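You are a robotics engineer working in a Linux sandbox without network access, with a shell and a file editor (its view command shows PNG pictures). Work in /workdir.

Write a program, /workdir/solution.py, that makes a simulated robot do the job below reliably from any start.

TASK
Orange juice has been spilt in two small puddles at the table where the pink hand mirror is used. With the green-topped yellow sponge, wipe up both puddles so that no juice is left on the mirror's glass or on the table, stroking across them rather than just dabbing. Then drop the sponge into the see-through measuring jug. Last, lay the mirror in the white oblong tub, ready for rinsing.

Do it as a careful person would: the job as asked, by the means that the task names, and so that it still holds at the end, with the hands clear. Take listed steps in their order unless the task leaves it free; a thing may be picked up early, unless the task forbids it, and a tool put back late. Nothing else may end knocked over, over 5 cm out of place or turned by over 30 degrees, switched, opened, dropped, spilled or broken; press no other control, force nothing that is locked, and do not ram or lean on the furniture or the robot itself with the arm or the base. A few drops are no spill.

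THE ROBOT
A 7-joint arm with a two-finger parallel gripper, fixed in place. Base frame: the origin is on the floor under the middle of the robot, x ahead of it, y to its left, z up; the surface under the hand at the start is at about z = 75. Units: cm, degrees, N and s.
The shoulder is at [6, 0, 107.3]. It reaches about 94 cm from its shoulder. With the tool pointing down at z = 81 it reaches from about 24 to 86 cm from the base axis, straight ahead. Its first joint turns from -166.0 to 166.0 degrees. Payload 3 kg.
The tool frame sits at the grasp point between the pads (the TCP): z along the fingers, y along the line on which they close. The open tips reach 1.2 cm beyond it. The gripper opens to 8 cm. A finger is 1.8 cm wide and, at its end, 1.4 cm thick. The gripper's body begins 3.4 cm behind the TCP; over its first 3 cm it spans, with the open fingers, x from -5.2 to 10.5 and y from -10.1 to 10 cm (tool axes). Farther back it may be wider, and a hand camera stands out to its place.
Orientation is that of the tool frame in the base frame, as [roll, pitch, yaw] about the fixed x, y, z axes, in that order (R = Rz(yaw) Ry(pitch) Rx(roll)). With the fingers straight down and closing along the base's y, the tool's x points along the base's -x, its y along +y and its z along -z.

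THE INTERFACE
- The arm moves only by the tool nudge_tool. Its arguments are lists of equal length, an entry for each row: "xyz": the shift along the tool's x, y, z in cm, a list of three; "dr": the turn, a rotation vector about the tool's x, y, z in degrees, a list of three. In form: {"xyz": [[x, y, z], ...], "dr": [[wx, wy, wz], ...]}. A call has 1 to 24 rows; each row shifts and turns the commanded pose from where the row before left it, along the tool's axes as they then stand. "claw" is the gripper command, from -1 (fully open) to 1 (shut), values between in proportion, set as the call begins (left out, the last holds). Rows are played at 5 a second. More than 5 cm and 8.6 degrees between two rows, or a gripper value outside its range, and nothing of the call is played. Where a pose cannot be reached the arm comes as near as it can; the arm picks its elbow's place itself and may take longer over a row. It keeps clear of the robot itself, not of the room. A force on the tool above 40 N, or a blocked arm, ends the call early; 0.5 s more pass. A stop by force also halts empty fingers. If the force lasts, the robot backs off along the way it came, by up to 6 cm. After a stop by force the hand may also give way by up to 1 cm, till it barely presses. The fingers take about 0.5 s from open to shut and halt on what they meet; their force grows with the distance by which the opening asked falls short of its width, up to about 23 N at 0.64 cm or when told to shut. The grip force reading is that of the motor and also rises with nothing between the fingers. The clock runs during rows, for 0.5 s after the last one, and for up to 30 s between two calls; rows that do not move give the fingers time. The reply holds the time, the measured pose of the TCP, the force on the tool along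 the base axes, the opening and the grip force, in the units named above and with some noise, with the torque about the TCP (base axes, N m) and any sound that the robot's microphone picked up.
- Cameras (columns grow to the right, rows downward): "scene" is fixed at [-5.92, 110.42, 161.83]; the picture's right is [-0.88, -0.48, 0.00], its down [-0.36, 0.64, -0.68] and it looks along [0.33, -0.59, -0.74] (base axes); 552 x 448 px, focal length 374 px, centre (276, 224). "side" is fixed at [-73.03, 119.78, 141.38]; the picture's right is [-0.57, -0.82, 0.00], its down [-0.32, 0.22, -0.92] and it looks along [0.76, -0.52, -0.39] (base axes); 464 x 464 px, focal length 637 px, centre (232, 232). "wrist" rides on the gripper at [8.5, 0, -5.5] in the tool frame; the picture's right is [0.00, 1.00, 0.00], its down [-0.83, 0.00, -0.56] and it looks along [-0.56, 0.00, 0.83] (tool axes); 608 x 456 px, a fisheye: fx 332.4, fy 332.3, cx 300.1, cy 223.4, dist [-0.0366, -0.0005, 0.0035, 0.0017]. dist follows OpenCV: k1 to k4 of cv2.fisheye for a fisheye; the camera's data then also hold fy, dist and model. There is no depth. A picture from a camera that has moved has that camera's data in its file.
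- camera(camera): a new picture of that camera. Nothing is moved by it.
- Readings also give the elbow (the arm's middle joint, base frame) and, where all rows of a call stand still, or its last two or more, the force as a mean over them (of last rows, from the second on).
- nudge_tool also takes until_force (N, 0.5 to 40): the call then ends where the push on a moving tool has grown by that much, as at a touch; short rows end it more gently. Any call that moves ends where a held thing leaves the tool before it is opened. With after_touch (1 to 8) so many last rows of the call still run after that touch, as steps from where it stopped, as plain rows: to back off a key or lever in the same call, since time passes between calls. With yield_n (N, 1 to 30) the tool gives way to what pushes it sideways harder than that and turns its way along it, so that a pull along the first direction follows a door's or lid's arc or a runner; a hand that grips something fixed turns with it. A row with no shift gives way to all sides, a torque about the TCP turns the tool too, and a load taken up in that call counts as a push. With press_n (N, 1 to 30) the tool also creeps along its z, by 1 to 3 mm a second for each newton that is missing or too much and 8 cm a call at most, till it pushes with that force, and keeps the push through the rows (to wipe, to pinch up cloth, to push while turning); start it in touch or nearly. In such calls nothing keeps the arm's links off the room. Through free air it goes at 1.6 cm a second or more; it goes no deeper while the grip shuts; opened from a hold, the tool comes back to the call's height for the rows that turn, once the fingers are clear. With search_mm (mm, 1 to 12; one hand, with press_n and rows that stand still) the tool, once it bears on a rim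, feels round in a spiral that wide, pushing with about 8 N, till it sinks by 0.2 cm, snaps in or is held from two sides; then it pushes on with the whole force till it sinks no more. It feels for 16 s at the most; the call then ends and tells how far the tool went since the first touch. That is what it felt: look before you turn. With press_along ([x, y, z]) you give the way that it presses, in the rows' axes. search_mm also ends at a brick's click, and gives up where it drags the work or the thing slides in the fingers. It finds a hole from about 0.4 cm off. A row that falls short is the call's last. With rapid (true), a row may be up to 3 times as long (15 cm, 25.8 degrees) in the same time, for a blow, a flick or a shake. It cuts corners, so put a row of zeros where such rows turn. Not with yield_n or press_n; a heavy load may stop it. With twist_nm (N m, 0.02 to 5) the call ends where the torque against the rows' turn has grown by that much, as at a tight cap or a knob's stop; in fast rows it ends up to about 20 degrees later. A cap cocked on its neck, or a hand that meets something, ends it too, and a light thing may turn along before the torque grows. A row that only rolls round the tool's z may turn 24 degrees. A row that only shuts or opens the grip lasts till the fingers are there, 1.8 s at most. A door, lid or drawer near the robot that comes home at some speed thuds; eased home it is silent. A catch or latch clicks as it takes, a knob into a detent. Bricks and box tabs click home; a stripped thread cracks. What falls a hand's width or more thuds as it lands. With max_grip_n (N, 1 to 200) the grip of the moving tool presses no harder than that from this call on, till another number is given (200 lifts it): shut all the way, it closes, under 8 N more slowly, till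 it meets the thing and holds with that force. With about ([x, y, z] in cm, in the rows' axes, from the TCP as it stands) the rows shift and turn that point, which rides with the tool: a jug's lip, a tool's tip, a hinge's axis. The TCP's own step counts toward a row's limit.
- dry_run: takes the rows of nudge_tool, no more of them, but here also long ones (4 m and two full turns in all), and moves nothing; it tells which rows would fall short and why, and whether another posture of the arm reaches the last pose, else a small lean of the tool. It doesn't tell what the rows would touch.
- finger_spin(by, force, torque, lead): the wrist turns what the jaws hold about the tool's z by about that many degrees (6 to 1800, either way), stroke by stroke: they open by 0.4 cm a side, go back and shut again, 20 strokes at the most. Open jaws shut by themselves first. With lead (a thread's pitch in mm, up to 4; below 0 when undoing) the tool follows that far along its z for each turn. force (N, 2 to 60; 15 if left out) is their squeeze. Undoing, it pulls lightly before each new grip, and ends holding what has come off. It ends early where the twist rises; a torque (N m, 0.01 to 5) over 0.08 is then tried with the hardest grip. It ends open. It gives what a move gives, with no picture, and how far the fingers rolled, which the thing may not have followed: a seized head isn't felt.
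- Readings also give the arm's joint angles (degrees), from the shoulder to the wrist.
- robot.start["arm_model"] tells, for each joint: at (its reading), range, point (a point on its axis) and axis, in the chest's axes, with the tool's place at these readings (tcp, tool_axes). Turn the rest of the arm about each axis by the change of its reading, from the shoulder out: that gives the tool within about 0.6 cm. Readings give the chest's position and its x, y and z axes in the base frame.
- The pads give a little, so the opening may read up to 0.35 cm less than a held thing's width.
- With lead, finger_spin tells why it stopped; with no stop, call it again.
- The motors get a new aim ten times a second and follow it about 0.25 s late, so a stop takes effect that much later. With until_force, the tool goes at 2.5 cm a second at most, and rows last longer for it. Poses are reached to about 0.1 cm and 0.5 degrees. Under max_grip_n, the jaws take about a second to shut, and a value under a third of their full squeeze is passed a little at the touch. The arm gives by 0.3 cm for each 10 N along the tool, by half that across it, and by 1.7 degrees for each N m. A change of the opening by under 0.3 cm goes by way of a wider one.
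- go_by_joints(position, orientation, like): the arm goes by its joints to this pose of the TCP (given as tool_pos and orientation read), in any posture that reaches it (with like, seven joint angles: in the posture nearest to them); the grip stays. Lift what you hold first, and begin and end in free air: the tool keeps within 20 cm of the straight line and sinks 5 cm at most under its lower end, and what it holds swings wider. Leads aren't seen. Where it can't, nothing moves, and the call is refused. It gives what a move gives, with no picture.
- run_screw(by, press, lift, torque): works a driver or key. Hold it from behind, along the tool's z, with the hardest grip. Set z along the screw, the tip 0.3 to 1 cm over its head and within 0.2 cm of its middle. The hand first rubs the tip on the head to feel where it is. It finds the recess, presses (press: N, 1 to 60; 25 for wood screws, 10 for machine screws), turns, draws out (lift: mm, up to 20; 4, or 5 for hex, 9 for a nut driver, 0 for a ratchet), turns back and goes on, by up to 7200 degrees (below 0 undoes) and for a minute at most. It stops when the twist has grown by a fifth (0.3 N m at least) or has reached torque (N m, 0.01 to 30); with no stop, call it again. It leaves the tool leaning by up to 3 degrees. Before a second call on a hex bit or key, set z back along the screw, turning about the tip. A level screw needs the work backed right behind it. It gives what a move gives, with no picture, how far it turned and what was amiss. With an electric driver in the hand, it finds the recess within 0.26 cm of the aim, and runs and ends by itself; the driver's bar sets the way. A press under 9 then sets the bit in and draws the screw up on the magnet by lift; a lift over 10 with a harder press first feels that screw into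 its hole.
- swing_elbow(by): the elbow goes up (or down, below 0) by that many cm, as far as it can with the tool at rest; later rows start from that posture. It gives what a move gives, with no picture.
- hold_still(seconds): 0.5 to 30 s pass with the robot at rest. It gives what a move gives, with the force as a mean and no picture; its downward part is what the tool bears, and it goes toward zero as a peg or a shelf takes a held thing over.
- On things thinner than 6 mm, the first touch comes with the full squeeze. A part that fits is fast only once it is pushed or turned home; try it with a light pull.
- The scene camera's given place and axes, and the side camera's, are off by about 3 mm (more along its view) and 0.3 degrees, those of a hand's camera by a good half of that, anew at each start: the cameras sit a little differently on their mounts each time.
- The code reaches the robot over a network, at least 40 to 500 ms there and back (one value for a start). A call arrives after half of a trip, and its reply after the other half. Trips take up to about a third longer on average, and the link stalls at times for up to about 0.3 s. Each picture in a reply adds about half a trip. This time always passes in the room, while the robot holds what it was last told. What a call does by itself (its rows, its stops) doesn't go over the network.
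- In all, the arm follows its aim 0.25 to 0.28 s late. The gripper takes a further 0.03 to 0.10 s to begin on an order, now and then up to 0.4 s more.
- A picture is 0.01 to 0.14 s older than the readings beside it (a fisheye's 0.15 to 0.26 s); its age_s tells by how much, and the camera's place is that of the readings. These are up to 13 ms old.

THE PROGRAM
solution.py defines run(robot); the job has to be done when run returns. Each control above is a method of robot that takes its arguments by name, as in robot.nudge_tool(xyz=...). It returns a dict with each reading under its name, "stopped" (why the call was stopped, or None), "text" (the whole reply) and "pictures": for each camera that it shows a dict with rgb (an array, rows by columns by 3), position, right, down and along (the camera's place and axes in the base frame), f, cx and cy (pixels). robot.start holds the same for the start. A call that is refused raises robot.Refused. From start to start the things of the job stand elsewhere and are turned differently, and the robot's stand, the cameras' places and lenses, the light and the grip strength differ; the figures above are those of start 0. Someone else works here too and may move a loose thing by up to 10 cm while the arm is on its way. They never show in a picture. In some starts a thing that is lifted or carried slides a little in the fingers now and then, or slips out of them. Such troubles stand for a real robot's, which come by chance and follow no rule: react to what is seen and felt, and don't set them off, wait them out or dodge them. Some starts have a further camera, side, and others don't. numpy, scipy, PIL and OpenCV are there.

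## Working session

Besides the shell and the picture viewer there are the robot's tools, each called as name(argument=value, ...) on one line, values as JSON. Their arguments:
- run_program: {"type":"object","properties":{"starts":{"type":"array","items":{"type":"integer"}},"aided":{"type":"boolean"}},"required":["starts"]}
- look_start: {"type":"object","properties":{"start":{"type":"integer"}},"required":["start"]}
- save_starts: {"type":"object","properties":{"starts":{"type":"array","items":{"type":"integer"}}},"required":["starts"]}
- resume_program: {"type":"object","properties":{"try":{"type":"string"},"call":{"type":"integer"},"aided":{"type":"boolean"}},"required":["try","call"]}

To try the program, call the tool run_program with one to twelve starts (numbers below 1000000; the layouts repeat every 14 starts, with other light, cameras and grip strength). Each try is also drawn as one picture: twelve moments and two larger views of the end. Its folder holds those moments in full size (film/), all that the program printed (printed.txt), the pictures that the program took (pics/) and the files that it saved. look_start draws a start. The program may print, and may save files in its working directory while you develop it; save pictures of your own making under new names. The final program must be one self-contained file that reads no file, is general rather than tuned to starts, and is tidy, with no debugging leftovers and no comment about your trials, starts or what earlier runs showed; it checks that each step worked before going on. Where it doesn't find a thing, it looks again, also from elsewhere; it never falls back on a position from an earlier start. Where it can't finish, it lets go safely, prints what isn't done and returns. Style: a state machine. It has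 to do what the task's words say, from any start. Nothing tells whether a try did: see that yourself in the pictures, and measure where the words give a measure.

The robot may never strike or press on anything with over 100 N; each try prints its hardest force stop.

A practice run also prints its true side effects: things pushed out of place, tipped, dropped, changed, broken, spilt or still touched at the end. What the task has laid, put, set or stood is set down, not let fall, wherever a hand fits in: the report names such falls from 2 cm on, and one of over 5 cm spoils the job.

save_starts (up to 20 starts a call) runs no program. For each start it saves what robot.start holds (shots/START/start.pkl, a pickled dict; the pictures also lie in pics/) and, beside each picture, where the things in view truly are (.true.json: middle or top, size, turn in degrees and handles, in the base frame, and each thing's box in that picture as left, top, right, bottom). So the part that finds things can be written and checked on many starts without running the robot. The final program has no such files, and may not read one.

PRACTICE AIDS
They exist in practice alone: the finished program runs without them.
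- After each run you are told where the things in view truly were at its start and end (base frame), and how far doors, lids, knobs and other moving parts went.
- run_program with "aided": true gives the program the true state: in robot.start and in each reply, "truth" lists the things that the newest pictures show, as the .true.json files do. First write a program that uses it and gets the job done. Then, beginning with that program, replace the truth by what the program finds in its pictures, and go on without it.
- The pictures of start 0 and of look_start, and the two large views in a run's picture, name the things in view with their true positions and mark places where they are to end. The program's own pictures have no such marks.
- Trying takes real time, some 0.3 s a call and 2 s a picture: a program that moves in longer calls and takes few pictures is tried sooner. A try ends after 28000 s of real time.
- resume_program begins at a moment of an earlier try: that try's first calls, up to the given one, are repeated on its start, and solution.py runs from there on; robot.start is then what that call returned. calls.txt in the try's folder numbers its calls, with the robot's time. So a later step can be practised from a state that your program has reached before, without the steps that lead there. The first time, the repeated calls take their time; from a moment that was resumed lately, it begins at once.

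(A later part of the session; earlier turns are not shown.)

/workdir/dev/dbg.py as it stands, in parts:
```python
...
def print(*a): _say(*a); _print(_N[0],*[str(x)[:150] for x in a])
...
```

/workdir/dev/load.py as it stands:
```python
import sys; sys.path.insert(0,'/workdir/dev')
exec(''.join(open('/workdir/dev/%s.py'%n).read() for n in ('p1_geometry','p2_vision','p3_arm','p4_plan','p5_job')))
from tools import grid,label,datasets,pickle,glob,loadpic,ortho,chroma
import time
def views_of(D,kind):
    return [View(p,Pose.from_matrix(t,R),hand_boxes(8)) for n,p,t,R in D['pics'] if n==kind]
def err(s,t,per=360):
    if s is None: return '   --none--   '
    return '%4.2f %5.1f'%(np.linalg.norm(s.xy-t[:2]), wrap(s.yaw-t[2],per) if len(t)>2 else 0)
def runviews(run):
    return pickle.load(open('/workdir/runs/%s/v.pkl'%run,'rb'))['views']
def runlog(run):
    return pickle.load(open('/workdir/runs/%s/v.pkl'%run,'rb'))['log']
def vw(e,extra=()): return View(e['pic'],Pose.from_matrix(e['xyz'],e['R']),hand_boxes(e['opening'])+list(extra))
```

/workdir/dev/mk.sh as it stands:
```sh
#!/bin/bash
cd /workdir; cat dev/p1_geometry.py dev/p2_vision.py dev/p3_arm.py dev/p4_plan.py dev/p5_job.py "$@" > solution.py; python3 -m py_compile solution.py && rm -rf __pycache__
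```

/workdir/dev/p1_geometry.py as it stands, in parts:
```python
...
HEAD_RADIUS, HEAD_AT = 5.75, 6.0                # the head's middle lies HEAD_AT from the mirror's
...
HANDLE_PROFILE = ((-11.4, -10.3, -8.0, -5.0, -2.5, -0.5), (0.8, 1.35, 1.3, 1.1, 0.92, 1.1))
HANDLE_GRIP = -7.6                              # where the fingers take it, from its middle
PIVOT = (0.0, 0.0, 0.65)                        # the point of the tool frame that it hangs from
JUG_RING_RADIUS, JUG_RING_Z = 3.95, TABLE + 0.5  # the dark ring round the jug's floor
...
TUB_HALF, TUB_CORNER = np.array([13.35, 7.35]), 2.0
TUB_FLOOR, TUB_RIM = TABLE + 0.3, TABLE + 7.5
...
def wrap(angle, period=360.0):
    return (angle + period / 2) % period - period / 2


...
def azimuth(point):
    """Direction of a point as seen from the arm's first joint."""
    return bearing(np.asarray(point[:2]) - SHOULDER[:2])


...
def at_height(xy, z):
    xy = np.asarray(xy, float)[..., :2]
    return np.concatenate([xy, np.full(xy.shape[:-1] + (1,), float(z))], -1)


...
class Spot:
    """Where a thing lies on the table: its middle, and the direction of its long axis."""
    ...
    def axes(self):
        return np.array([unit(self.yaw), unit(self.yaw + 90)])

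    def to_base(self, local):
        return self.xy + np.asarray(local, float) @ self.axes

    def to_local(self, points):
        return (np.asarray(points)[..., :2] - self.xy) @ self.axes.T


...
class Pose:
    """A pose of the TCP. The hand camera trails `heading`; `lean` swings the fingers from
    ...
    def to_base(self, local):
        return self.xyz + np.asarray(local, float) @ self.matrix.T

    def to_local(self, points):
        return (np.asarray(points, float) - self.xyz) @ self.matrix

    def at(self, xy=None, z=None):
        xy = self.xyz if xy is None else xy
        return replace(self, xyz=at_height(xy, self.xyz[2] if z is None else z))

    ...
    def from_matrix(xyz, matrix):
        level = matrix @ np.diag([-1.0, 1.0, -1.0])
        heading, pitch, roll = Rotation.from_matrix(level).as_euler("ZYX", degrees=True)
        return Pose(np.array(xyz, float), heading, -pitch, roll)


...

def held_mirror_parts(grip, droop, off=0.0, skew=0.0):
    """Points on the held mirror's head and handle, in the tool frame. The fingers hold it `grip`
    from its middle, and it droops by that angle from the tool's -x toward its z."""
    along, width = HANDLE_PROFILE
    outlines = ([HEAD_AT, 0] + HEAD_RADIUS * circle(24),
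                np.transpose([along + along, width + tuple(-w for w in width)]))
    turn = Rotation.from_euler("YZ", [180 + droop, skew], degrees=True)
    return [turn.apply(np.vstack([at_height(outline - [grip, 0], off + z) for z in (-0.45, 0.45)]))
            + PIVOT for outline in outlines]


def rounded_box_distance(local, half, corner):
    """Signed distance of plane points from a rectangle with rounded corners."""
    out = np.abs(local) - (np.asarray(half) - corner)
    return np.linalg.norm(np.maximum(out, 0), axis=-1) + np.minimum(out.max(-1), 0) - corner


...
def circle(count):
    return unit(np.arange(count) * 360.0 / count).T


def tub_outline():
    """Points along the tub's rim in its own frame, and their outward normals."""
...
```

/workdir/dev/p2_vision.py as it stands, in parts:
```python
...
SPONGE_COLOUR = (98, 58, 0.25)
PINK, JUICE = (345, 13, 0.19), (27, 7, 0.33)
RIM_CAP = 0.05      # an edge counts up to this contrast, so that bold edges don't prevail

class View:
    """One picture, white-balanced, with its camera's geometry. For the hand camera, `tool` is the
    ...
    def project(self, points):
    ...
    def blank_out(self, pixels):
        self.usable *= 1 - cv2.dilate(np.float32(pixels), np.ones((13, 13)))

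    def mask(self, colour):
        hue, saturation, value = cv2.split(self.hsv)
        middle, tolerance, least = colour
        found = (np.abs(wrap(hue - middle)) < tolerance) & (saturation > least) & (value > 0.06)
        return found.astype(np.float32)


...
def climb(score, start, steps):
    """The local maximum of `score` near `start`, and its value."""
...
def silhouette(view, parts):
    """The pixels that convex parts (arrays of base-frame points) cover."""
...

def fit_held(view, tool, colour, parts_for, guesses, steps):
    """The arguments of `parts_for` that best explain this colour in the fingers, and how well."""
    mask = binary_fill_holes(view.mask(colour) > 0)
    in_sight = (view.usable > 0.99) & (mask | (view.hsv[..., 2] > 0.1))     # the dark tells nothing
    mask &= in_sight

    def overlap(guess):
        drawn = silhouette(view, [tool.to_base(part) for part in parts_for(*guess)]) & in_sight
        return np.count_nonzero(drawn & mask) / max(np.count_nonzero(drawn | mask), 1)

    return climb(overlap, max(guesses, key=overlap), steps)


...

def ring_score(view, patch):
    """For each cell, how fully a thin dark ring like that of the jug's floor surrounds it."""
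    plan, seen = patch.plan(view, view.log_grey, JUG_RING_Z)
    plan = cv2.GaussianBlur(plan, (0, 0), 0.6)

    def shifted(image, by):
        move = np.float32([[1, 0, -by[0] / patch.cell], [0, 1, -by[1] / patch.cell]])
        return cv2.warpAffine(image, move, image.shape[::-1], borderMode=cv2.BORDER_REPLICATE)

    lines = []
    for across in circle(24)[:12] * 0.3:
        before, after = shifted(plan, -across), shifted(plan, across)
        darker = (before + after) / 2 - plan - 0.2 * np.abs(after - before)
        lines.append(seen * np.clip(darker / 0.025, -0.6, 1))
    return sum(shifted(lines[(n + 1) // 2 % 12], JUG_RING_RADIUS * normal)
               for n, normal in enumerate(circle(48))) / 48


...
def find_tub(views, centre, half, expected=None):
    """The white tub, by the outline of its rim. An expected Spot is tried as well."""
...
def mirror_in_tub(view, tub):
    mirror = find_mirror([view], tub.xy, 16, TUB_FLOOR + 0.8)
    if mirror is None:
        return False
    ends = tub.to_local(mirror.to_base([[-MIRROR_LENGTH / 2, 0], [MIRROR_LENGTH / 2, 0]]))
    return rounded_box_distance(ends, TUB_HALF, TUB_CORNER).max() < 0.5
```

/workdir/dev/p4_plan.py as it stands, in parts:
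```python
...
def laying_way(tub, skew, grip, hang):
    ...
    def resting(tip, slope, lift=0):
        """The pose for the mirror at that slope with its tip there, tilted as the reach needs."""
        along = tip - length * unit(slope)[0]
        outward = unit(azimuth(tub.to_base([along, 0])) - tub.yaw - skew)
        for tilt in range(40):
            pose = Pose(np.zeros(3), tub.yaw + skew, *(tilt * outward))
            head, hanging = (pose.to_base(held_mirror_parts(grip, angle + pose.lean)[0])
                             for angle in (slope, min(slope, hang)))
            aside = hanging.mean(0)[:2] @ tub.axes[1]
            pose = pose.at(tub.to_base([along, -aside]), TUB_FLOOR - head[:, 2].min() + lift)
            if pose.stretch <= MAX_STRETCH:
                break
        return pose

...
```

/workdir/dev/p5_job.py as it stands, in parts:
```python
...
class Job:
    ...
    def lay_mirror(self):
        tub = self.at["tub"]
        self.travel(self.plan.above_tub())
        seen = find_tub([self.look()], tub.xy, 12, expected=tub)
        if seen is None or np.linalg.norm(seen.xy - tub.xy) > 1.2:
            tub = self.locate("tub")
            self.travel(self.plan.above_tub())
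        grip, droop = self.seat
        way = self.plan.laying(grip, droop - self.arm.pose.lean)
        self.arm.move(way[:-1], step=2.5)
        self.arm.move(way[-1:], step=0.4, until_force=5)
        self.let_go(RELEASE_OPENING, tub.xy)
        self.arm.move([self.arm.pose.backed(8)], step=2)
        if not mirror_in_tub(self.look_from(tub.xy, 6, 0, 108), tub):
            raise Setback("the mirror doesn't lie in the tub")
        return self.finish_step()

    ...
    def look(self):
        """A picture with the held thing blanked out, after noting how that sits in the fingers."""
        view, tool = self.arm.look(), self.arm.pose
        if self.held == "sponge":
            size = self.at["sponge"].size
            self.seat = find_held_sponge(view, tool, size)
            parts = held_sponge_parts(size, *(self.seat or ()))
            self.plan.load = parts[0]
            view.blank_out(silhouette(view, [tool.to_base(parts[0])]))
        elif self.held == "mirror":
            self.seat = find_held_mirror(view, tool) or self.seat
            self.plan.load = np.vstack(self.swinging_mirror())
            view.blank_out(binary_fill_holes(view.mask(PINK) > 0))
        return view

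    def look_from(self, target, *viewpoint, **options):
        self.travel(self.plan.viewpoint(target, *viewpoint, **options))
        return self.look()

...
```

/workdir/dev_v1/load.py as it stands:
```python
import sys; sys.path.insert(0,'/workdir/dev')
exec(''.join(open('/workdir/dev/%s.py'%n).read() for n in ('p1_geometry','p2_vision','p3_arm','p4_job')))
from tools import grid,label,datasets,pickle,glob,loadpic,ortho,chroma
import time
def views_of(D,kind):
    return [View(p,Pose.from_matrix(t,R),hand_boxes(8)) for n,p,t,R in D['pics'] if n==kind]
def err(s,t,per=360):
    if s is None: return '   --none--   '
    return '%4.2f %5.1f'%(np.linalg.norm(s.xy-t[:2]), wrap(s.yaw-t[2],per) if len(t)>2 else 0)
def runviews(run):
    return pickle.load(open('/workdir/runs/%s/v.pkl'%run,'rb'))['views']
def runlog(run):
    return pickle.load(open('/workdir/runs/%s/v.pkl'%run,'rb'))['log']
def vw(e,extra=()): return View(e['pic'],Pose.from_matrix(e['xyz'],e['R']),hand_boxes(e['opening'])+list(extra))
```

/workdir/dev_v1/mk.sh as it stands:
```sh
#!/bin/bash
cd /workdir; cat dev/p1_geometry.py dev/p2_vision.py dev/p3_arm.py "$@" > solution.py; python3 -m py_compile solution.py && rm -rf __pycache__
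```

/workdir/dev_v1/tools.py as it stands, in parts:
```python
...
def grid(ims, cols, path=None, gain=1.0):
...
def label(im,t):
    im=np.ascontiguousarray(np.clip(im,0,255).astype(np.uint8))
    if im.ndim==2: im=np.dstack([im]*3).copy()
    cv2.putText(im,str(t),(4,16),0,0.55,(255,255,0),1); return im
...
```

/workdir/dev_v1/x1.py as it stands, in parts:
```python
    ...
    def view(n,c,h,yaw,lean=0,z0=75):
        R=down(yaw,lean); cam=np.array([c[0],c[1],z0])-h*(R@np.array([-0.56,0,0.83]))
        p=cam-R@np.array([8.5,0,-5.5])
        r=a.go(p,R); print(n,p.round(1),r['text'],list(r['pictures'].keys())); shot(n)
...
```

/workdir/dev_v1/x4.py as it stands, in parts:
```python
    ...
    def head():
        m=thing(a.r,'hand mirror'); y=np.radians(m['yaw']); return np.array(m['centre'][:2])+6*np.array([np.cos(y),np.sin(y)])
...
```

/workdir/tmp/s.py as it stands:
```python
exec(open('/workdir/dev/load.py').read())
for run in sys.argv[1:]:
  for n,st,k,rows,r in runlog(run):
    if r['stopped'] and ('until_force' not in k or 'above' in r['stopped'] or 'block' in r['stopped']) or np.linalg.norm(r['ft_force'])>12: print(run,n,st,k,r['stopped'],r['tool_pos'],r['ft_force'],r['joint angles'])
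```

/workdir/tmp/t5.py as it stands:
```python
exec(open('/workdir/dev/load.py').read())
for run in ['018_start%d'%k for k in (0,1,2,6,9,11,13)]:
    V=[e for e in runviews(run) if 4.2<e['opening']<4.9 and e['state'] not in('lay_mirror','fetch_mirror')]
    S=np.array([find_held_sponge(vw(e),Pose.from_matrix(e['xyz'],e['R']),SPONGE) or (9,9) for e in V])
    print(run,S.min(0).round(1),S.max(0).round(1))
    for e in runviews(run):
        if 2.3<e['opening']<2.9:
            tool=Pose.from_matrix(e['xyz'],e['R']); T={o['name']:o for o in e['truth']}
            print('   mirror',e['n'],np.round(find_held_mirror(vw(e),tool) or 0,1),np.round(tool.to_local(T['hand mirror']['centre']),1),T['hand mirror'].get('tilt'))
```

View /workdir/tmp/a.png

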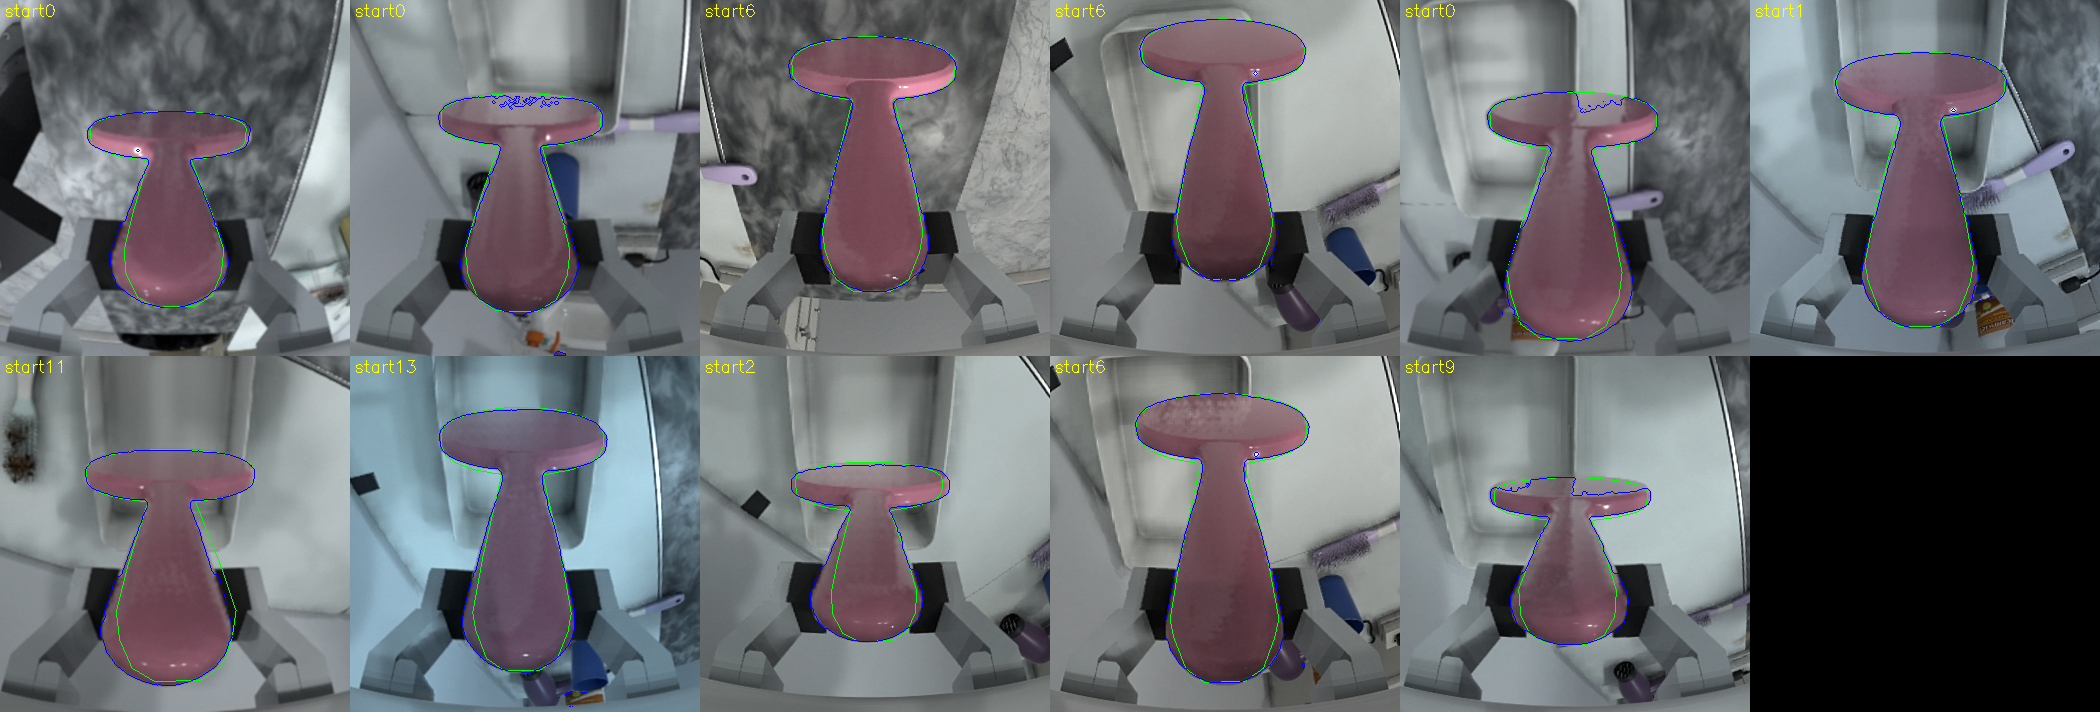

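```bash
cd /workdir; cat > tmp/t9.py <<'E'
exec(open('/workdir/dev/load.py').read())
D=pickle.load(open('/workdir/tmp/held.pkl','rb'))
D=[d for i,d in enumerate(D) if i in (0,4,5,6) or i>9]
def model(prof,hr,ht,zt):
    def parts(grip, droop, off=0.0, skew=0.0):
        along,width=prof
        o1=[HEAD_AT,0]+hr*circle(24); o2=np.transpose([along + along, width + tuple(-w for w in width)])
        turn = Rotation.from_euler("YZ", [180 + droop, skew], degrees=True)
        return [turn.apply(np.vstack([at_height(o - [grip, 0], off + z) for z in (-t, t)])) + PIVOT for o,t in ((o1,ht),(o2,zt))]
    return parts
P2=((-11.7,-11.3,-10.3,-8.0,-5.0,-2.5,0.5),(0.5,1.0,1.4,1.35,1.15,0.95,0.95))
P3=((-11.6,-11.2,-10.3,-8.0,-5.0,-2.5,0.5),(0.5,1.0,1.33,1.28,1.1,0.92,0.92))
ims=[]
for name,col,m in (('pale',(345,25,0.09),held_mirror_parts),('pale2',(345,25,0.09),model(P2,5.75,0.45,0.45)),('pale3',(345,25,0.09),model(P3,5.75,0.45,0.35))):
    out=[]; t0=time.time()
    for run,e,g,d in D:
        tool=Pose.from_matrix(e['xyz'],e['R']); v=View(e['pic'])
        guesses = [(HANDLE_GRIP, droop, 0, 0) for droop in range(40, 110, 4)]
        seat,q=fit_held(v, tool, col, m, guesses, (0.7, 3, 0.3, 2))
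        s1=seat
        seat,q=fit_held(v, tool, col, m, [seat], (0.7, 3, 0.3, 2))
        out.append((seat[0]-g,seat[1]-d,q,seat[2],s1[0]-g))
        if name=='pale3':
            im=np.clip(e['pic']['rgb']*(120/e['pic']['rgb'].mean()),0,255).astype(np.uint8).copy()
            for mm,c in ((silhouette(v,[tool.to_base(p) for p in m(*seat)]),(0,255,0)),(v.mask(col)>0,(0,0,255))):
                cv2.drawContours(im,cv2.findContours(mm.astype(np.uint8),cv2.RETR_LIST,cv2.CHAIN_APPROX_NONE)[0],-1,c,1)
            ims.append(label(im[100:,130:480].copy(),'%s'%(run[4:])))
    out=np.array(out); print(name,out[:,4].round(1),out[:,0].round(1),out[:,1].round(0),out[:,2].min().round(2),out[:,2].mean().round(3),round((time.time()-t0)/11,1))
grid(ims,6,'/workdir/tmp/a.png')
E
OMP_NUM_THREADS=1 python3 tmp/t9.py
```

```text
pale [0.4 0.2 0.2 0.1 0.4 0.2 0.5 0.  0.  0.3 0.1] [0.3 0.2 0.1 0.1 0.4 0.2 0.6 0.1 0.  0.3 0. ] [-5. -5. -5. -5. -6. -7. -6. -6. -6. -7. -4.] 0.9 0.926 0.2
pale2 [-0.1  0.1 -0.2 -0.3  0.1 -0.1  0.3 -0.2 -0.5 -0.1 -0.2] [-0.1  0.  -0.2 -0.3  0.1 -0.2  0.3 -0.2 -0.5 -0.1 -0.2] [-5. -5. -5. -5. -6. -6. -6. -6. -5. -6. -5.] 0.9 0.933 0.3
pale3 [0.2 0.3 0.2 0.1 0.5 0.1 0.8 0.2 0.2 0.3 0.1] [0.2 0.3 0.2 0.1 0.5 0.2 0.8 0.1 0.2 0.2 0.1] [-5. -5. -6. -6. -7. -7. -7. -7. -6. -7. -5.] 0.9 0.937 0.3
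```

```bash
cd /workdir; cat > tmp/t10.py <<'E'
exec(open('/workdir/dev/load.py').read())
import re
for run in sys.argv[1:]:
    L=runlog(run); txt=open('/workdir/runs/%s/log.txt'%run).read()
    est=re.findall(r'located tub \[(.*?), (.*?)\] (-?\d+)',txt)[-1]; seen=re.findall(r'find_tub (.*)',txt)[-1]; seat=re.findall(r'seat (\[.*?\])',txt)[-1]
    last={}
    for n,st,k,rows,r in L:
        for o in r.get('truth') or []: last[o['name']]=o
        if st=='lay_mirror' and 'tub0' not in last: last['tub0']=last['soaking tub']
        if st=='lay_mirror' and k.get('until_force')==5: last['m1']=last['hand mirror']; tp=r['tool_pos']
    t=last['tub0']; xy=np.array(t['centre'][:2]); tub=Spot(xy,azimuth(xy)+wrap(t['yaw']-azimuth(xy),180))
    print(run,'est',tub.to_local(np.float64(est[:2])).round(1),'seat',seat,'tool',tub.to_local(tp).round(1),round(tp[2],1),'held',tub.to_local(last['m1']['centre']).round(1),last['m1']['tilt'],'end',tub.to_local(last['hand mirror']['centre']).round(1),'tubend',tub.to_local(last['soaking tub']['centre']).round(1),t['size'])
E
python3 tmp/t10.py 018_start{0,1,2,6,9,11,13}
```

```text
018_start0 est [ 0.2 -0.4] seat [-7.8, 72.6] tool [-7.   0.4] 80.6 held [-0.1 -0.1] 14 end [-0.4 -0.2] tubend [0. 0.] [27.0, 15.0, 7.5]
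018_start1 est [-0.1  0.1] seat [-8.5, 82.5] tool [-8.  0.] 79.4 held [-0.7  0.3] 8 end [-1.   0.2] tubend [0. 0.] [27.0, 15.0, 7.5]
018_start2 est [-1.2 -0.4] seat [-10.3, 68.7] tool [-10.2  -0.2] 79.3 held [-2.4 -0.3] 8 end [-2.2 -0.3] tubend [-0.8 -0.1] [27.0, 15.0, 7.5]
018_start6 est [-0.6 -0.2] seat [-8.8, 87.1] tool [-8.8  1.3] 79.4 held [-1.8  0.8] 7 end [-1.7  0.9] tubend [-0.3 -0. ] [27.0, 15.0, 7.5]
018_start9 est [-0.1  0.3] seat [-7.7, 24.2] tool [-7.2  1.9] 80.0 held [0.5 1. ] 10 end [0.4 0.9] tubend [0. 0.] [27.0, 15.0, 7.5]
018_start11 est [-0.1 -0. ] seat [-8.3, 71.8] tool [-7.9 -0.1] 79.4 held [-0.9 -0. ] 8 end [-1.2  0.1] tubend [0. 0.] [27.0, 15.0, 7.5]
018_start13 est [0. 0.] seat [-9.2, 83.5] tool [-8.5 -0.1] 79.6 held [-0.9 -0.1] 8 end [-1.2 -0.1] tubend [0. 0.] [27.0, 15.0, 7.5]
```

```bash
cd /workdir; cat > tmp/t9.py <<'E'
exec(open('/workdir/dev/load.py').read())
D=pickle.load(open('/workdir/tmp/held.pkl','rb'))[10:]
fin=[]
for run,e,g,d in D:
    for n,st,k,rows,r in runlog(run):
        if st=='lay_mirror' and k.get('until_force')==5:
            tool=Pose.from_matrix(r['tool_pos'],Rotation.from_euler('xyz',r['orientation'],degrees=True).as_matrix())
            c=tool.to_local([o for o in r['truth'] if o['name']=='hand mirror'][0]['centre'])
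    fin.append(c)
fin=np.array(fin); print(fin.round(1).tolist())
for PIVOT in ((0,0,.65),(0.55,0,0.8),(0.6,0,0.65),(0.8,0,0.8)):
    out=[]
    for (run,e,g,d),c in zip(D,fin):
        tool=Pose.from_matrix(e['xyz'],e['R']); v=View(e['pic'])
        guesses = [(HANDLE_GRIP, droop, 0, 0) for droop in range(40, 110, 4)]
        seat,q=fit_held(v, tool, (345,25,0.09), held_mirror_parts, guesses, (0.7, 3, 0.3, 2))
        out.append((seat[0],seat[0]+np.linalg.norm((c-PIVOT)[::2]),seat[2]))
    out=np.array(out); print(PIVOT,*out.T.round(1))
E
OMP_NUM_THREADS=1 python3 tmp/t9.py
```

```text
[[-6.7, 0.0, 3.0], [-7.3, 0.0, 1.8], [-7.0, -0.0, 1.8], [-7.6, 0.1, 2.0], [-7.8, -0.0, 1.9], [-7.0, 0.2, 2.0], [-7.6, -0.0, 2.7]]
(0, 0, 0.65) [-7.3 -7.9 -7.1 -8.4 -8.3 -8.  -8.2] [-0.2 -0.5  0.  -0.7 -0.5 -0.8 -0.4] [-0.7 -1.  -1.1 -0.5 -1.  -1.2 -0.7]
(0.55, 0, 0.8) [-7.3 -7.9 -7.  -8.3 -9.3 -7.9 -8.5] [ 0.2 -0.1  0.6 -0.1 -0.9 -0.2 -0.2] [-0.1 -0.3 -0.6 -0.1  0.2 -0.6 -0. ]
(0.6, 0, 0.65) [-7.5 -8.1 -7.3 -8.4 -8.9 -8.  -8.8] [ 0.1 -0.1  0.4 -0.1 -0.4 -0.3 -0.3] [ 0.  -0.3 -0.5 -0.1 -0.3 -0.6  0. ]
(0.8, 0, 0.8) [-7.3 -8.  -7.4 -8.3 -9.2 -7.9 -8.6] [ 0.5  0.1  0.5  0.2 -0.5 -0.  -0. ] [ 0.1  0.  -0.1  0.1  0.3 -0.3  0.1]
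```

```bash
cd /workdir; cat > tmp/t11.py <<'E'
exec(open('/workdir/dev/load.py').read())
ims=[]
for run in ['018_start%d'%k for k in (0,1,2,6,9,11,13)]:
    V=runviews(run)
    F=[e for e in V if e['state']=='fetch_mirror'][:2]
    t=[o for o in F[0]['truth'] if o['name']=='soaking tub'][0]; xy=np.array(t['centre'][:2]); tub=Spot(xy,azimuth(xy)+wrap(t['yaw']-azimuth(xy),180))
    vs=[vw(e) for e in F]
    r=[find_tub(x,xy,14) for x in (vs,vs[:1],vs[1:])]
    e=[e for e in V if 2.3<e['opening']<2.9][-1]; v=vw(e); v.blank_out(binary_fill_holes(v.mask((345,25,.09))>0))
    r.append(find_tub([v],xy,12,expected=r[0]))
    print(run,[s and tub.to_local(s.xy).round(1).tolist() for s in r])
    if run[-1] in '26':
      for e,v in zip(F,vs):
        im=np.clip(e['pic']['rgb']*(120/e['pic']['rgb'].mean()),0,255).astype(np.uint8); im=cv2.resize(im,None,fx=2,fy=2,interpolation=cv2.INTER_CUBIC)
        for s,c in ((tub,(0,255,0)),(r[0],(255,0,0))):
            for p in v.project(at_height(s.to_base(tub_outline()[0][::3]),TUB_RIM)): cv2.circle(im,(int(p[0]*2+.5),int(p[1]*2+.5)),1,c,-1)
        c=(v.project(at_height(xy,80))*2).astype(int); x0=np.clip(c[0]-350,0,1216-700); y0=np.clip(c[1]-300,0,912-600)
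        ims.append(im[y0:y0+600,x0:x0+700])
grid(ims,2,'/workdir/tmp/a.png')
E
OMP_NUM_THREADS=1 python3 tmp/t11.py
```

```text
Traceback (most recent call last):
  File "/workdir/tmp/t11.py", line 6, in <module>
    t=[o for o in F[0]['truth'] if o['name']=='soaking tub'][0]; xy=np.array(t['centre'][:2]); tub=Spot(xy,azimuth(xy)+wrap(t['yaw']-azimuth(xy),180))
                                                                             ~^^^^^^^^^^
KeyError: 'centre'
```

View /workdir/tmp/a.png

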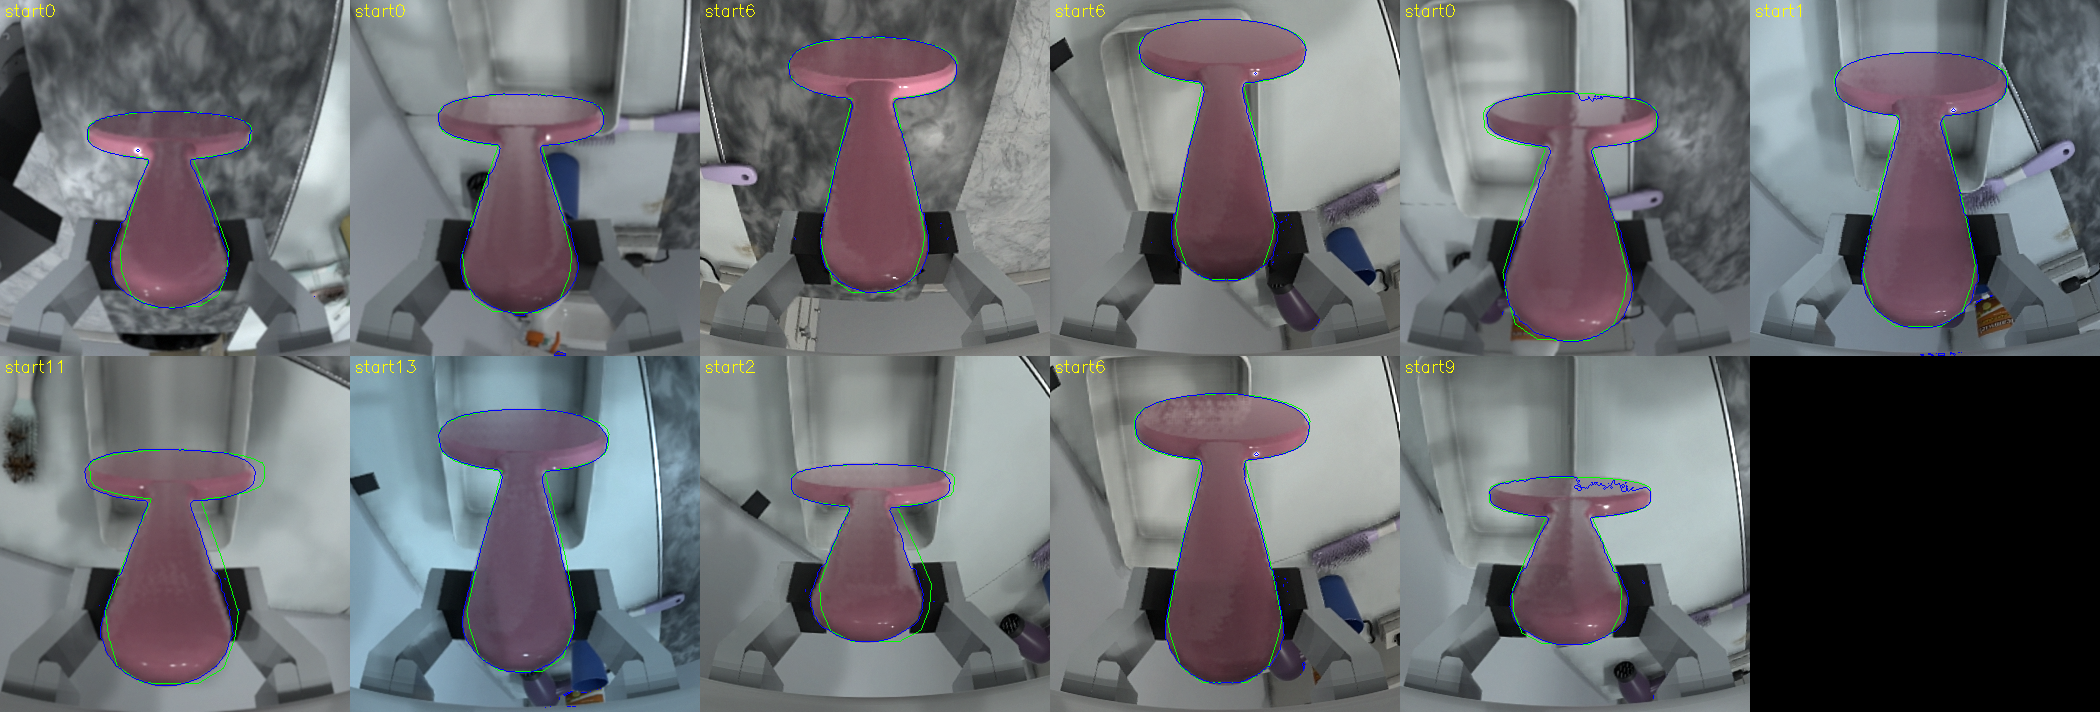

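```bash
cd /workdir; sed -i "s/np.array(t\['centre'\]\[:2\])/np.array(t.get('centre',t.get('top'))[:2])/" tmp/t11.py; python3 - <<'E'
exec(open('/workdir/dev/load.py').read())
V=runviews('018_start2')
for e in V:
    if e['state'] in('fetch_mirror','lay_mirror') and e['n']<210: print(e['n'],[{k:v for k,v in o.items() if k!='box'} for o in e['truth'] if o['name']=='soaking tub'])
E
OMP_NUM_THREADS=1 python3 tmp/t11.py
```

```text
174 [{'name': 'soaking tub', 'top': [77.4, 20.1, 75.3], 'size': [25.0, 13.0], 'yaw': 42.0}, {'name': 'soaking tub', 'centre': [77.4, 20.1, 78.7], 'size': [27.0, 15.0, 7.5], 'yaw': 42.0, 'tilt': 0, 'foot_top_z': [75.0, 82.5]}]
178 [{'name': 'soaking tub', 'top': [77.4, 20.1, 75.3], 'size': [25.0, 13.0], 'yaw': 42.0}, {'name': 'soaking tub', 'centre': [77.4, 20.1, 78.7], 'size': [27.0, 15.0, 7.5], 'yaw': 42.0, 'tilt': 0, 'foot_top_z': [75.0, 82.5]}]
182 [{'name': 'soaking tub', 'top': [77.4, 20.1, 75.3], 'size': [25.0, 13.0], 'yaw': 42.0}]
187 [{'name': 'soaking tub', 'top': [77.4, 20.1, 75.3], 'size': [25.0, 13.0], 'yaw': 42.0}, {'name': 'soaking tub', 'centre': [77.4, 20.1, 78.7], 'size': [27.0, 15.0, 7.5], 'yaw': 42.0, 'tilt': 0, 'foot_top_z': [75.0, 82.5]}]
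197 [{'name': 'soaking tub', 'top': [77.4, 20.1, 75.3], 'size': [25.0, 13.0], 'yaw': 42.0}, {'name': 'soaking tub', 'centre': [77.4, 20.1, 78.7], 'size': [27.0, 15.0, 7.5], 'yaw': 42.0, 'tilt': 0, 'foot_top_z': [75.0, 82.5]}]
206 [{'name': 'soaking tub', 'top': [76.8, 19.5, 75.3], 'size': [25.0, 13.0], 'yaw': 42.0}, {'name': 'soaking tub', 'centre': [76.8, 19.5, 78.7], 'size': [27.0, 15.0, 7.5], 'yaw': 42.0, 'tilt': 0, 'foot_top_z': [75.0, 82.5]}]
018_start0 [[0.2, -0.2], [0.2, -0.2], [0.2, -0.4], [0.0, -0.3]]
018_start1 [[-0.2, 0.1], [-0.1, 0.1], [-0.1, 0.1], [-0.3, -0.2]]
018_start2 [[-0.4, -0.3], [-0.5, -0.1], [-0.3, -0.3], [-0.4, -0.3]]
018_start6 [[-0.4, -0.1], [-0.2, -0.1], [-0.1, -0.1], [-0.8, -0.2]]
018_start9 [[-0.2, 0.2], [-0.2, 0.4], [-0.2, 0.3], [-0.6, -0.1]]
018_start11 [[-0.1, -0.1], [-0.1, 0.0], [-0.1, -0.2], [-0.3, -0.2]]
018_start13 [[-0.0, -0.1], [-0.1, -0.1], [-0.0, 0.0], [-0.0, -0.3]]
```

```bash
cd /workdir; cat > dev/ed.py <<'E'
def sub(f,a,b):
    f='/workdir/dev/'+{'1':'p1_geometry','2':'p2_vision','3':'p3_arm','4':'p4_plan','5':'p5_job','d':'dbg'}[str(f)]+'.py'
    s=open(f).read(); assert s.count(a)==1,(f,a,s.count(a)); open(f,'w').write(s.replace(a,b))
def between(f,a,b,new):
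    f='/workdir/dev/'+{'1':'p1_geometry','2':'p2_vision','3':'p3_arm','4':'p4_plan','5':'p5_job','d':'dbg'}[str(f)]+'.py'
    s=open(f).read(); assert s.count(a)==1,(f,a,s.count(a)); i=s.index(a); j=s.index(b,i+1) if b else len(s); open(f,'w').write(s[:i]+new+s[j:])
E
python3 - <<'E'
exec(open('/workdir/dev/ed.py').read())
sub(1,"HANDLE_GRIP = -7.6 ","HANDLE_GRIP = -8.2 ")
sub(1,"PIVOT = (0.0, 0.0, 0.65) ","PIVOT = (0.7, 0.0, 0.65) ")
between(1,"def held_mirror_parts","def rounded_box_distance",'''def held_mirror_parts(grip, droop, off=0.0, aside=0.0):
    """Points on the held mirror's head and handle, in the tool frame. The fingers hold it `grip`
    from its middle, and it droops by that angle from the tool's -x toward its z."""
    along, width = HANDLE_PROFILE
    outlines = ([HEAD_AT, 0] + HEAD_RADIUS * circle(24),
                np.transpose([along + along, width + tuple(-w for w in width)]))
    turn = Rotation.from_euler("y", 180 + droop, degrees=True)
    return [turn.apply(np.vstack([at_height(outline, z) for z in (-0.45, 0.45)]) - [grip, aside, off])
            + PIVOT for outline in outlines]


''')
sub(2,'''PINK, JUICE = (345, 13, 0.19), (27, 7, 0.33)
''','''PINK, PALE_PINK, JUICE = (345, 13, 0.19), (345, 25, 0.09), (27, 7, 0.33)
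''')
between(2,"def fit_held","def ring_score",'''def fit_held(view, tool, colour, in_sight, parts_for, guesses, steps):
    """The arguments of `parts_for` that best explain this colour in the fingers, or None."""
    def drawn(guess):
        return silhouette(view, [tool.to_base(part) for part in parts_for(*guess)])

    mask = binary_fill_holes(view.mask(colour) > 0)
    near = cv2.dilate(np.uint8(np.any([drawn(guess) for guess in guesses], 0)), np.ones((81, 81)))
    counted = in_sight & (near > 0) & (mask | (view.hsv[..., 2] > 0.1))     # the dark tells nothing

    def overlap(guess):
        shape = drawn(guess)
        both, either = (np.count_nonzero(part & counted) for part in (shape & mask, shape | mask))
        return both / max(either, 1)

    seat, quality = climb(overlap, max(guesses, key=overlap), steps)
    return tuple(seat[:2]) if quality > 0.6 else None


def find_held_sponge(view, tool, size):
    """How far the sponge has slid along and down in the fingers, or None."""
    parts_for = partial(held_sponge_parts, np.subtract(size, (0.5, 0.3, 0.0)))
    return fit_held(view, tool, SPONGE_COLOUR, view.usable > 0.99, parts_for, [(0, 0)], (0.8, 0.4))


def find_held_mirror(view, tool):
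    """Where the fingers hold the mirror, from its middle, and by how much it droops, or None.
    It hangs in front of the fingers, and sheen pales it."""
    guesses = [(HANDLE_GRIP, droop, 0, 0) for droop in range(40, 110, 4)]
    return fit_held(view, tool, PALE_PINK, True, held_mirror_parts, guesses, (0.7, 3, 0.3, 0.2))


''')
sub(4,'''            aside = hanging.mean(0)[:2] @ tub.axes[1]
            pose = pose.at(tub.to_base([along, -aside]), TUB_FLOOR - head[:, 2].min() + lift)
''','''            offset = tub.axes[0] @ pose.to_base(PIVOT)[:2], tub.axes[1] @ hanging.mean(0)[:2]
            pose = pose.at(tub.to_base(np.subtract([along, 0], offset)),
                           TUB_FLOOR - head[:, 2].min() + lift)
''')
sub(5,"binary_fill_holes(view.mask(PINK) > 0)","binary_fill_holes(view.mask(PALE_PINK) > 0)")
sub(5,"self.look_from(tub.xy, 6, 0, 108)","self.look_from(tub.xy, 12, 0, 110)")
sub(2,"TUB_HALF, TUB_CORNER).max() < 0.5","TUB_HALF, TUB_CORNER).max() < 1.1")
E
cat > tmp/t9.py <<'E'
exec(open('/workdir/dev/load.py').read())
D=pickle.load(open('/workdir/tmp/held.pkl','rb'))[10:]
for run,e,g,d in D:
    for n,st,k,rows,r in runlog(run):
        if st=='lay_mirror' and k.get('until_force')==5:
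            tool=Pose.from_matrix(r['tool_pos'],Rotation.from_euler('xyz',r['orientation'],degrees=True).as_matrix())
            c=tool.to_local([o for o in r['truth'] if o['name']=='hand mirror'][0]['centre'])
    s=find_held_mirror(vw(e),Pose.from_matrix(e['xyz'],e['R']))
    print(run,np.round(s,1),round(s[0]+np.linalg.norm((c-PIVOT)[::2]),1))
E
OMP_NUM_THREADS=1 python3 tmp/t9.py;  OMP_NUM_THREADS=1 python3 tmp/t5.py | grep -v mirror; dev/mk.sh dev/dbg.py
```

```text
018_start0 [-7.5 71.6] 0.3
018_start1 [-8.1 81.3] -0.1
018_start11 [-7.5 70.3] 0.3
018_start13 [-8.4 80.6] 0.0
018_start2 [-8.9 66.4] -0.3
018_start6 [-8.  83.9] -0.2
018_start9 [-8.3 62.8] 0.2
018_start0 [ 0.2 -0. ] [0.4 0.1]
018_start1 [-0.1  0.2] [0.2 0.4]
018_start2 [-0.6  0.4] [-0.3  0.7]
018_start6 [-0.6  0.3] [-0.2  1. ]
018_start9 [-0.2  0.3] [0.1 0.6]
018_start11 [-0.2  0.3] [0.2 0.8]
018_start13 [-0.2  0.2] [0.1 0.5]
```

run_program(starts=[3,4,5,7,8,10,12], aided=true)

```text
start 3: the program ran to its end; ended at 260 s after 179 calls; force stops 0; side effects: none; picture: runs/019_start3/film.png
truly, at the start (base frame, cm): sponge middle [30.8, 67.8, 76.6]; measuring jug middle [46.6, 16.4, 82.2], turned -59.0 degrees; hand mirror middle [8.5, 58.0, 75.6], turned -45.0 degrees; soaking tub top [54.8, 64.5, 75.3], turned -136.0 degrees
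truly, at the end (base frame, cm): sponge middle [45.8, 17.9, 80.1]; measuring jug middle [46.6, 16.4, 82.2], turned -59.0 degrees; hand mirror middle [55.0, 65.0, 76.0], turned 45.0 degrees; soaking tub top [54.8, 64.5, 75.3], turned -136.0 degrees; soaking tub middle [54.8, 64.5, 78.7], turned -136.0 degrees; flat hair tangle middle [64.5, 51.0, 78.2]; round hair tangle middle [66.7, 54.3, 78.2]; mint hairbrush middle [61.8, 48.0, 76.4], turned 51.0 degrees; long hair tangle middle [73.6, 43.0, 78.2]; small hair tangle middle [77.2, 45.3, 78.2]; pink hairbrush middle [70.5, 39.7, 76.4], turned 40.0 degrees
truly, parts that move: centre table drawer slides from 0 (shut) to 344 (open) mm: 0 at the start, 0 to 0 on the way, 0 at the end; top right table drawer slides from 0 (shut) to 344 (open) mm: 0 at the start, 0 to 0 on the way, 0 at the end; middle right table drawer slides from 0 (shut) to 344 (open) mm: 0 at the start, 0 to 0 on the way, 0 at the end
179 The job is done.

start 4: the program ran to its end; ended at 270 s after 171 calls; force stops 0; side effects: none; picture: runs/019_start4/film.png
truly, at the start (base frame, cm): sponge middle [33.5, 39.2, 76.6]; measuring jug middle [54.7, 26.4, 82.2], turned 143.0 degrees; hand mirror middle [8.5, 58.0, 75.6], turned -45.0 degrees; soaking tub top [46.1, 69.2, 75.3], turned -47.0 degrees
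truly, at the end (base frame, cm): sponge middle [55.1, 26.6, 80.1]; measuring jug middle [54.7, 26.4, 82.2], turned 143.0 degrees; hand mirror middle [46.1, 69.2, 76.0], turned 133.0 degrees; soaking tub top [46.1, 69.2, 75.3], turned -47.0 degrees; soaking tub middle [46.1, 69.2, 78.7], turned -47.0 degrees; flat hair tangle middle [64.5, 51.0, 78.2]; round hair tangle middle [66.7, 54.3, 78.2]; mint hairbrush middle [61.8, 48.0, 76.4], turned 51.0 degrees
truly, parts that move: centre table drawer slides from 0 (shut) to 344 (open) mm: 0 at the start, 0 to 0 on the way, 0 at the end; top right table drawer slides from 0 (shut) to 344 (open) mm: 0 at the start, 0 to 0 on the way, 0 at the end; middle right table drawer slides from 0 (shut) to 344 (open) mm: 0 at the start, 0 to 0 on the way, 0 at the end; top left table drawer slides from 0 (shut) to 344 (open) mm: 0 at the start, 0 to 0 on the way, 0 at the end; middle left table drawer slides from 0 (shut) to 344 (open) mm: 0 at the start, 0 to 0 on the way, 0 at the end
171 The job is done.

start 5: the program ran to its end; ended at 276 s after 171 calls; force stops 0; side effects: none; picture: runs/019_start5/film.png
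truly, at the start (base frame, cm): sponge middle [55.4, 32.6, 76.6]; measuring jug middle [48.8, 3.0, 82.2], turned -34.0 degrees; hand mirror middle [42.0, 40.0, 75.6], turned -90.0 degrees; soaking tub top [84.1, 20.8, 75.3], turned 152.0 degrees
truly, at the end (base frame, cm): sponge middle [47.5, 3.6, 80.1]; measuring jug middle [48.8, 3.0, 82.2], turned -34.0 degrees; hand mirror middle [84.6, 20.5, 76.0], turned -28.0 degrees; soaking tub top [84.1, 20.8, 75.3], turned 152.0 degrees; soaking tub middle [84.1, 20.8, 78.7], turned 152.0 degrees; round hair tangle middle [80.6, -3.8, 78.2]; flat hair tangle middle [76.7, -4.5, 78.2]; mint hairbrush middle [72.6, -4.8, 76.4], turned 6.0 degrees; long hair tangle middle [77.4, -16.7, 78.2]; small hair tangle middle [81.6, -17.6, 78.2]
truly, parts that move: centre table drawer slides from 0 (shut) to 344 (open) mm: 0 at the start, 0 to 0 on the way, 0 at the end; top left table drawer slides from 0 (shut) to 344 (open) mm: 0 at the start, 0 to 0 on the way, 0 at the end; top right table drawer slides from 0 (shut) to 344 (open) mm: 0 at the start, 0 to 0 on the way, 0 at the end; middle left table drawer slides from 0 (shut) to 344 (open) mm: 0 at the start, 0 to 0 on the way, 0 at the end
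171 The job is done.

start 7: the program ran to its end; ended at 278 s after 179 calls; force stops 0; side effects: none; picture: runs/019_start7/film.png
truly, at the start (base frame, cm): sponge middle [31.4, 56.3, 76.6]; measuring jug middle [32.8, 28.8, 82.2], turned 151.0 degrees; hand mirror middle [8.5, 58.0, 75.6], turned -45.0 degrees; soaking tub top [49.0, 72.2, 75.3], turned -85.0 degrees
truly, at the end (base frame, cm): sponge middle [35.3, 28.2, 80.1]; measuring jug middle [32.8, 28.8, 82.2], turned 151.0 degrees; hand mirror middle [49.0, 72.0, 76.0], turned 94.0 degrees; soaking tub top [49.0, 72.2, 75.3], turned -85.0 degrees; soaking tub middle [49.0, 72.2, 78.7], turned -85.0 degrees; flat hair tangle middle [64.5, 51.0, 78.2]; round hair tangle middle [66.7, 54.3, 78.2]; mint hairbrush middle [61.8, 48.0, 76.4], turned 51.0 degrees; long hair tangle middle [73.6, 42.9, 78.2]
truly, parts that move: centre table drawer slides from 0 (shut) to 344 (open) mm: 0 at the start, 0 to 0 on the way, 0 at the end; top right table drawer slides from 0 (shut) to 344 (open) mm: 0 at the start, 0 to 0 on the way, 0 at the end; top left table drawer slides from 0 (shut) to 344 (open) mm: 0 at the start, 0 to 0 on the way, 0 at the end; middle left table drawer slides from 0 (shut) to 344 (open) mm: 0 at the start, 0 to 0 on the way, 0 at the end
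179 The job is done.

start 8: the program ran to its end; ended at 421 s after 264 calls; force stops 0; side effects: hand mirror was dropped, not set down; hand mirror was let fall 12 cm into its place; picture: runs/019_start8/film.png
truly, at the start (base frame, cm): sponge middle [53.4, 15.6, 76.6]; measuring jug middle [43.0, -4.1, 82.2], turned -177.0 degrees; hand mirror middle [42.0, 35.0, 75.6], turned -90.0 degrees; soaking tub top [69.0, 37.0, 75.3], turned -158.0 degrees
truly, at the end (base frame, cm): sponge middle [44.6, -3.6, 80.1]; measuring jug middle [43.0, -4.1, 82.2], turned -177.0 degrees; hand mirror middle [61.2, 32.9, 80.4], turned 66.0 degrees; soaking tub top [68.3, 37.7, 75.3], turned -161.0 degrees; soaking tub middle [68.3, 37.7, 78.7], turned -161.0 degrees; centre table drawer middle [45.6, 24.5, 61.8], slid to 0.0 (shut 0.0, open 34.4); lilac hairbrush middle [65.6, 56.0, 76.4], turned 3.0 degrees; mint hairbrush middle [72.6, -9.8, 76.4], turned 6.0 degrees; round hair tangle middle [80.6, -8.8, 78.2]
truly, parts that move: top right table drawer slides from 0 (shut) to 344 (open) mm: 0 at the start, 0 to 0 on the way, 0 at the end; centre table drawer slides from 0 (shut) to 344 (open) mm: 0 at the start, 0 to 0 on the way, 0 at the end; top left table drawer slides from 0 (shut) to 344 (open) mm: 0 at the start, 0 to 0 on the way, 0 at the end; middle right table drawer slides from 0 (shut) to 344 (open) mm: 0 at the start, 0 to 0 on the way, 0 at the end; middle left table drawer slides from 0 (shut) to 344 (open) mm: 0 at the start, 0 to 0 on the way, 0 at the end
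167 MOVED hand mirror [41.9 35.2 75.6] [37.1 31.3 75.6] fetch_mirror d8
168 Setback in taking the mirror: the fingers met something on their way down.
195 Setback in laying the mirror in the tub: the mirror isn't in the fingers.
211 Setback in taking the mirror: the mirror is no longer in sight.
228 Setback in taking the mirror: the mirror is no longer in sight.
245 Setback in taking the mirror: the mirror is no longer in sight.
262 Setback in taking the mirror: the mirror is no longer in sight.
264 Not done: laying the mirror in the tub.

start 10: the program ran to its end; ended at 268 s after 179 calls; force stops 0; side effects: none; picture: runs/019_start10/film.png
truly, at the start (base frame, cm): sponge middle [54.8, 21.8, 76.6]; measuring jug middle [37.5, -14.5, 82.2], turned 98.0 degrees; hand mirror middle [42.0, 35.0, 75.6], turned -90.0 degrees; soaking tub top [78.8, 18.9, 75.3], turned -7.0 degrees
truly, at the end (base frame, cm): sponge middle [38.2, -15.8, 80.1]; measuring jug middle [37.5, -14.5, 82.2], turned 98.0 degrees; hand mirror middle [78.7, 18.9, 76.0], turned -6.0 degrees; soaking tub top [78.8, 18.9, 75.3], turned -7.0 degrees; soaking tub middle [78.8, 18.9, 78.7], turned -7.0 degrees; round hair tangle middle [80.6, -8.8, 78.2]; flat hair tangle middle [76.7, -9.5, 78.2]; mint hairbrush middle [72.6, -9.8, 76.4], turned 6.0 degrees
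179 The job is done.

start 12: the program ran to its end; ended at 375 s after 212 calls; force stops 0; side effects: none; picture: runs/019_start12/film.png
truly, at the start (base frame, cm): sponge middle [32.2, 60.2, 76.6]; measuring jug middle [32.6, 30.0, 82.2], turned 43.0 degrees; hand mirror middle [4.3, 63.0, 75.6], turned 40.0 degrees; soaking tub top [41.4, 82.0, 75.3], turned -136.0 degrees
truly, at the end (base frame, cm): sponge middle [31.3, 28.6, 80.1]; measuring jug middle [32.6, 30.0, 82.2], turned 43.0 degrees; hand mirror middle [41.9, 81.9, 76.0], turned 47.0 degrees; soaking tub top [41.4, 82.0, 75.3], turned -136.0 degrees; soaking tub middle [41.4, 82.0, 78.7], turned -136.0 degrees; flat hair tangle middle [60.9, 54.6, 78.2]; round hair tangle middle [63.2, 57.8, 78.2]; mint hairbrush middle [58.3, 51.5, 76.4], turned 51.0 degrees
truly, parts that move: centre table drawer slides from 0 (shut) to 344 (open) mm: 0 at the start, 0 to 0 on the way, 0 at the end; top right table drawer slides from 0 (shut) to 344 (open) mm: 0 at the start, 0 to 0 on the way, 0 at the end; top left table drawer slides from 0 (shut) to 344 (open) mm: 0 at the start, 0 to 0 on the way, 0 at the end
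51 rest [-2.8, 1.0]
212 The job is done.
```

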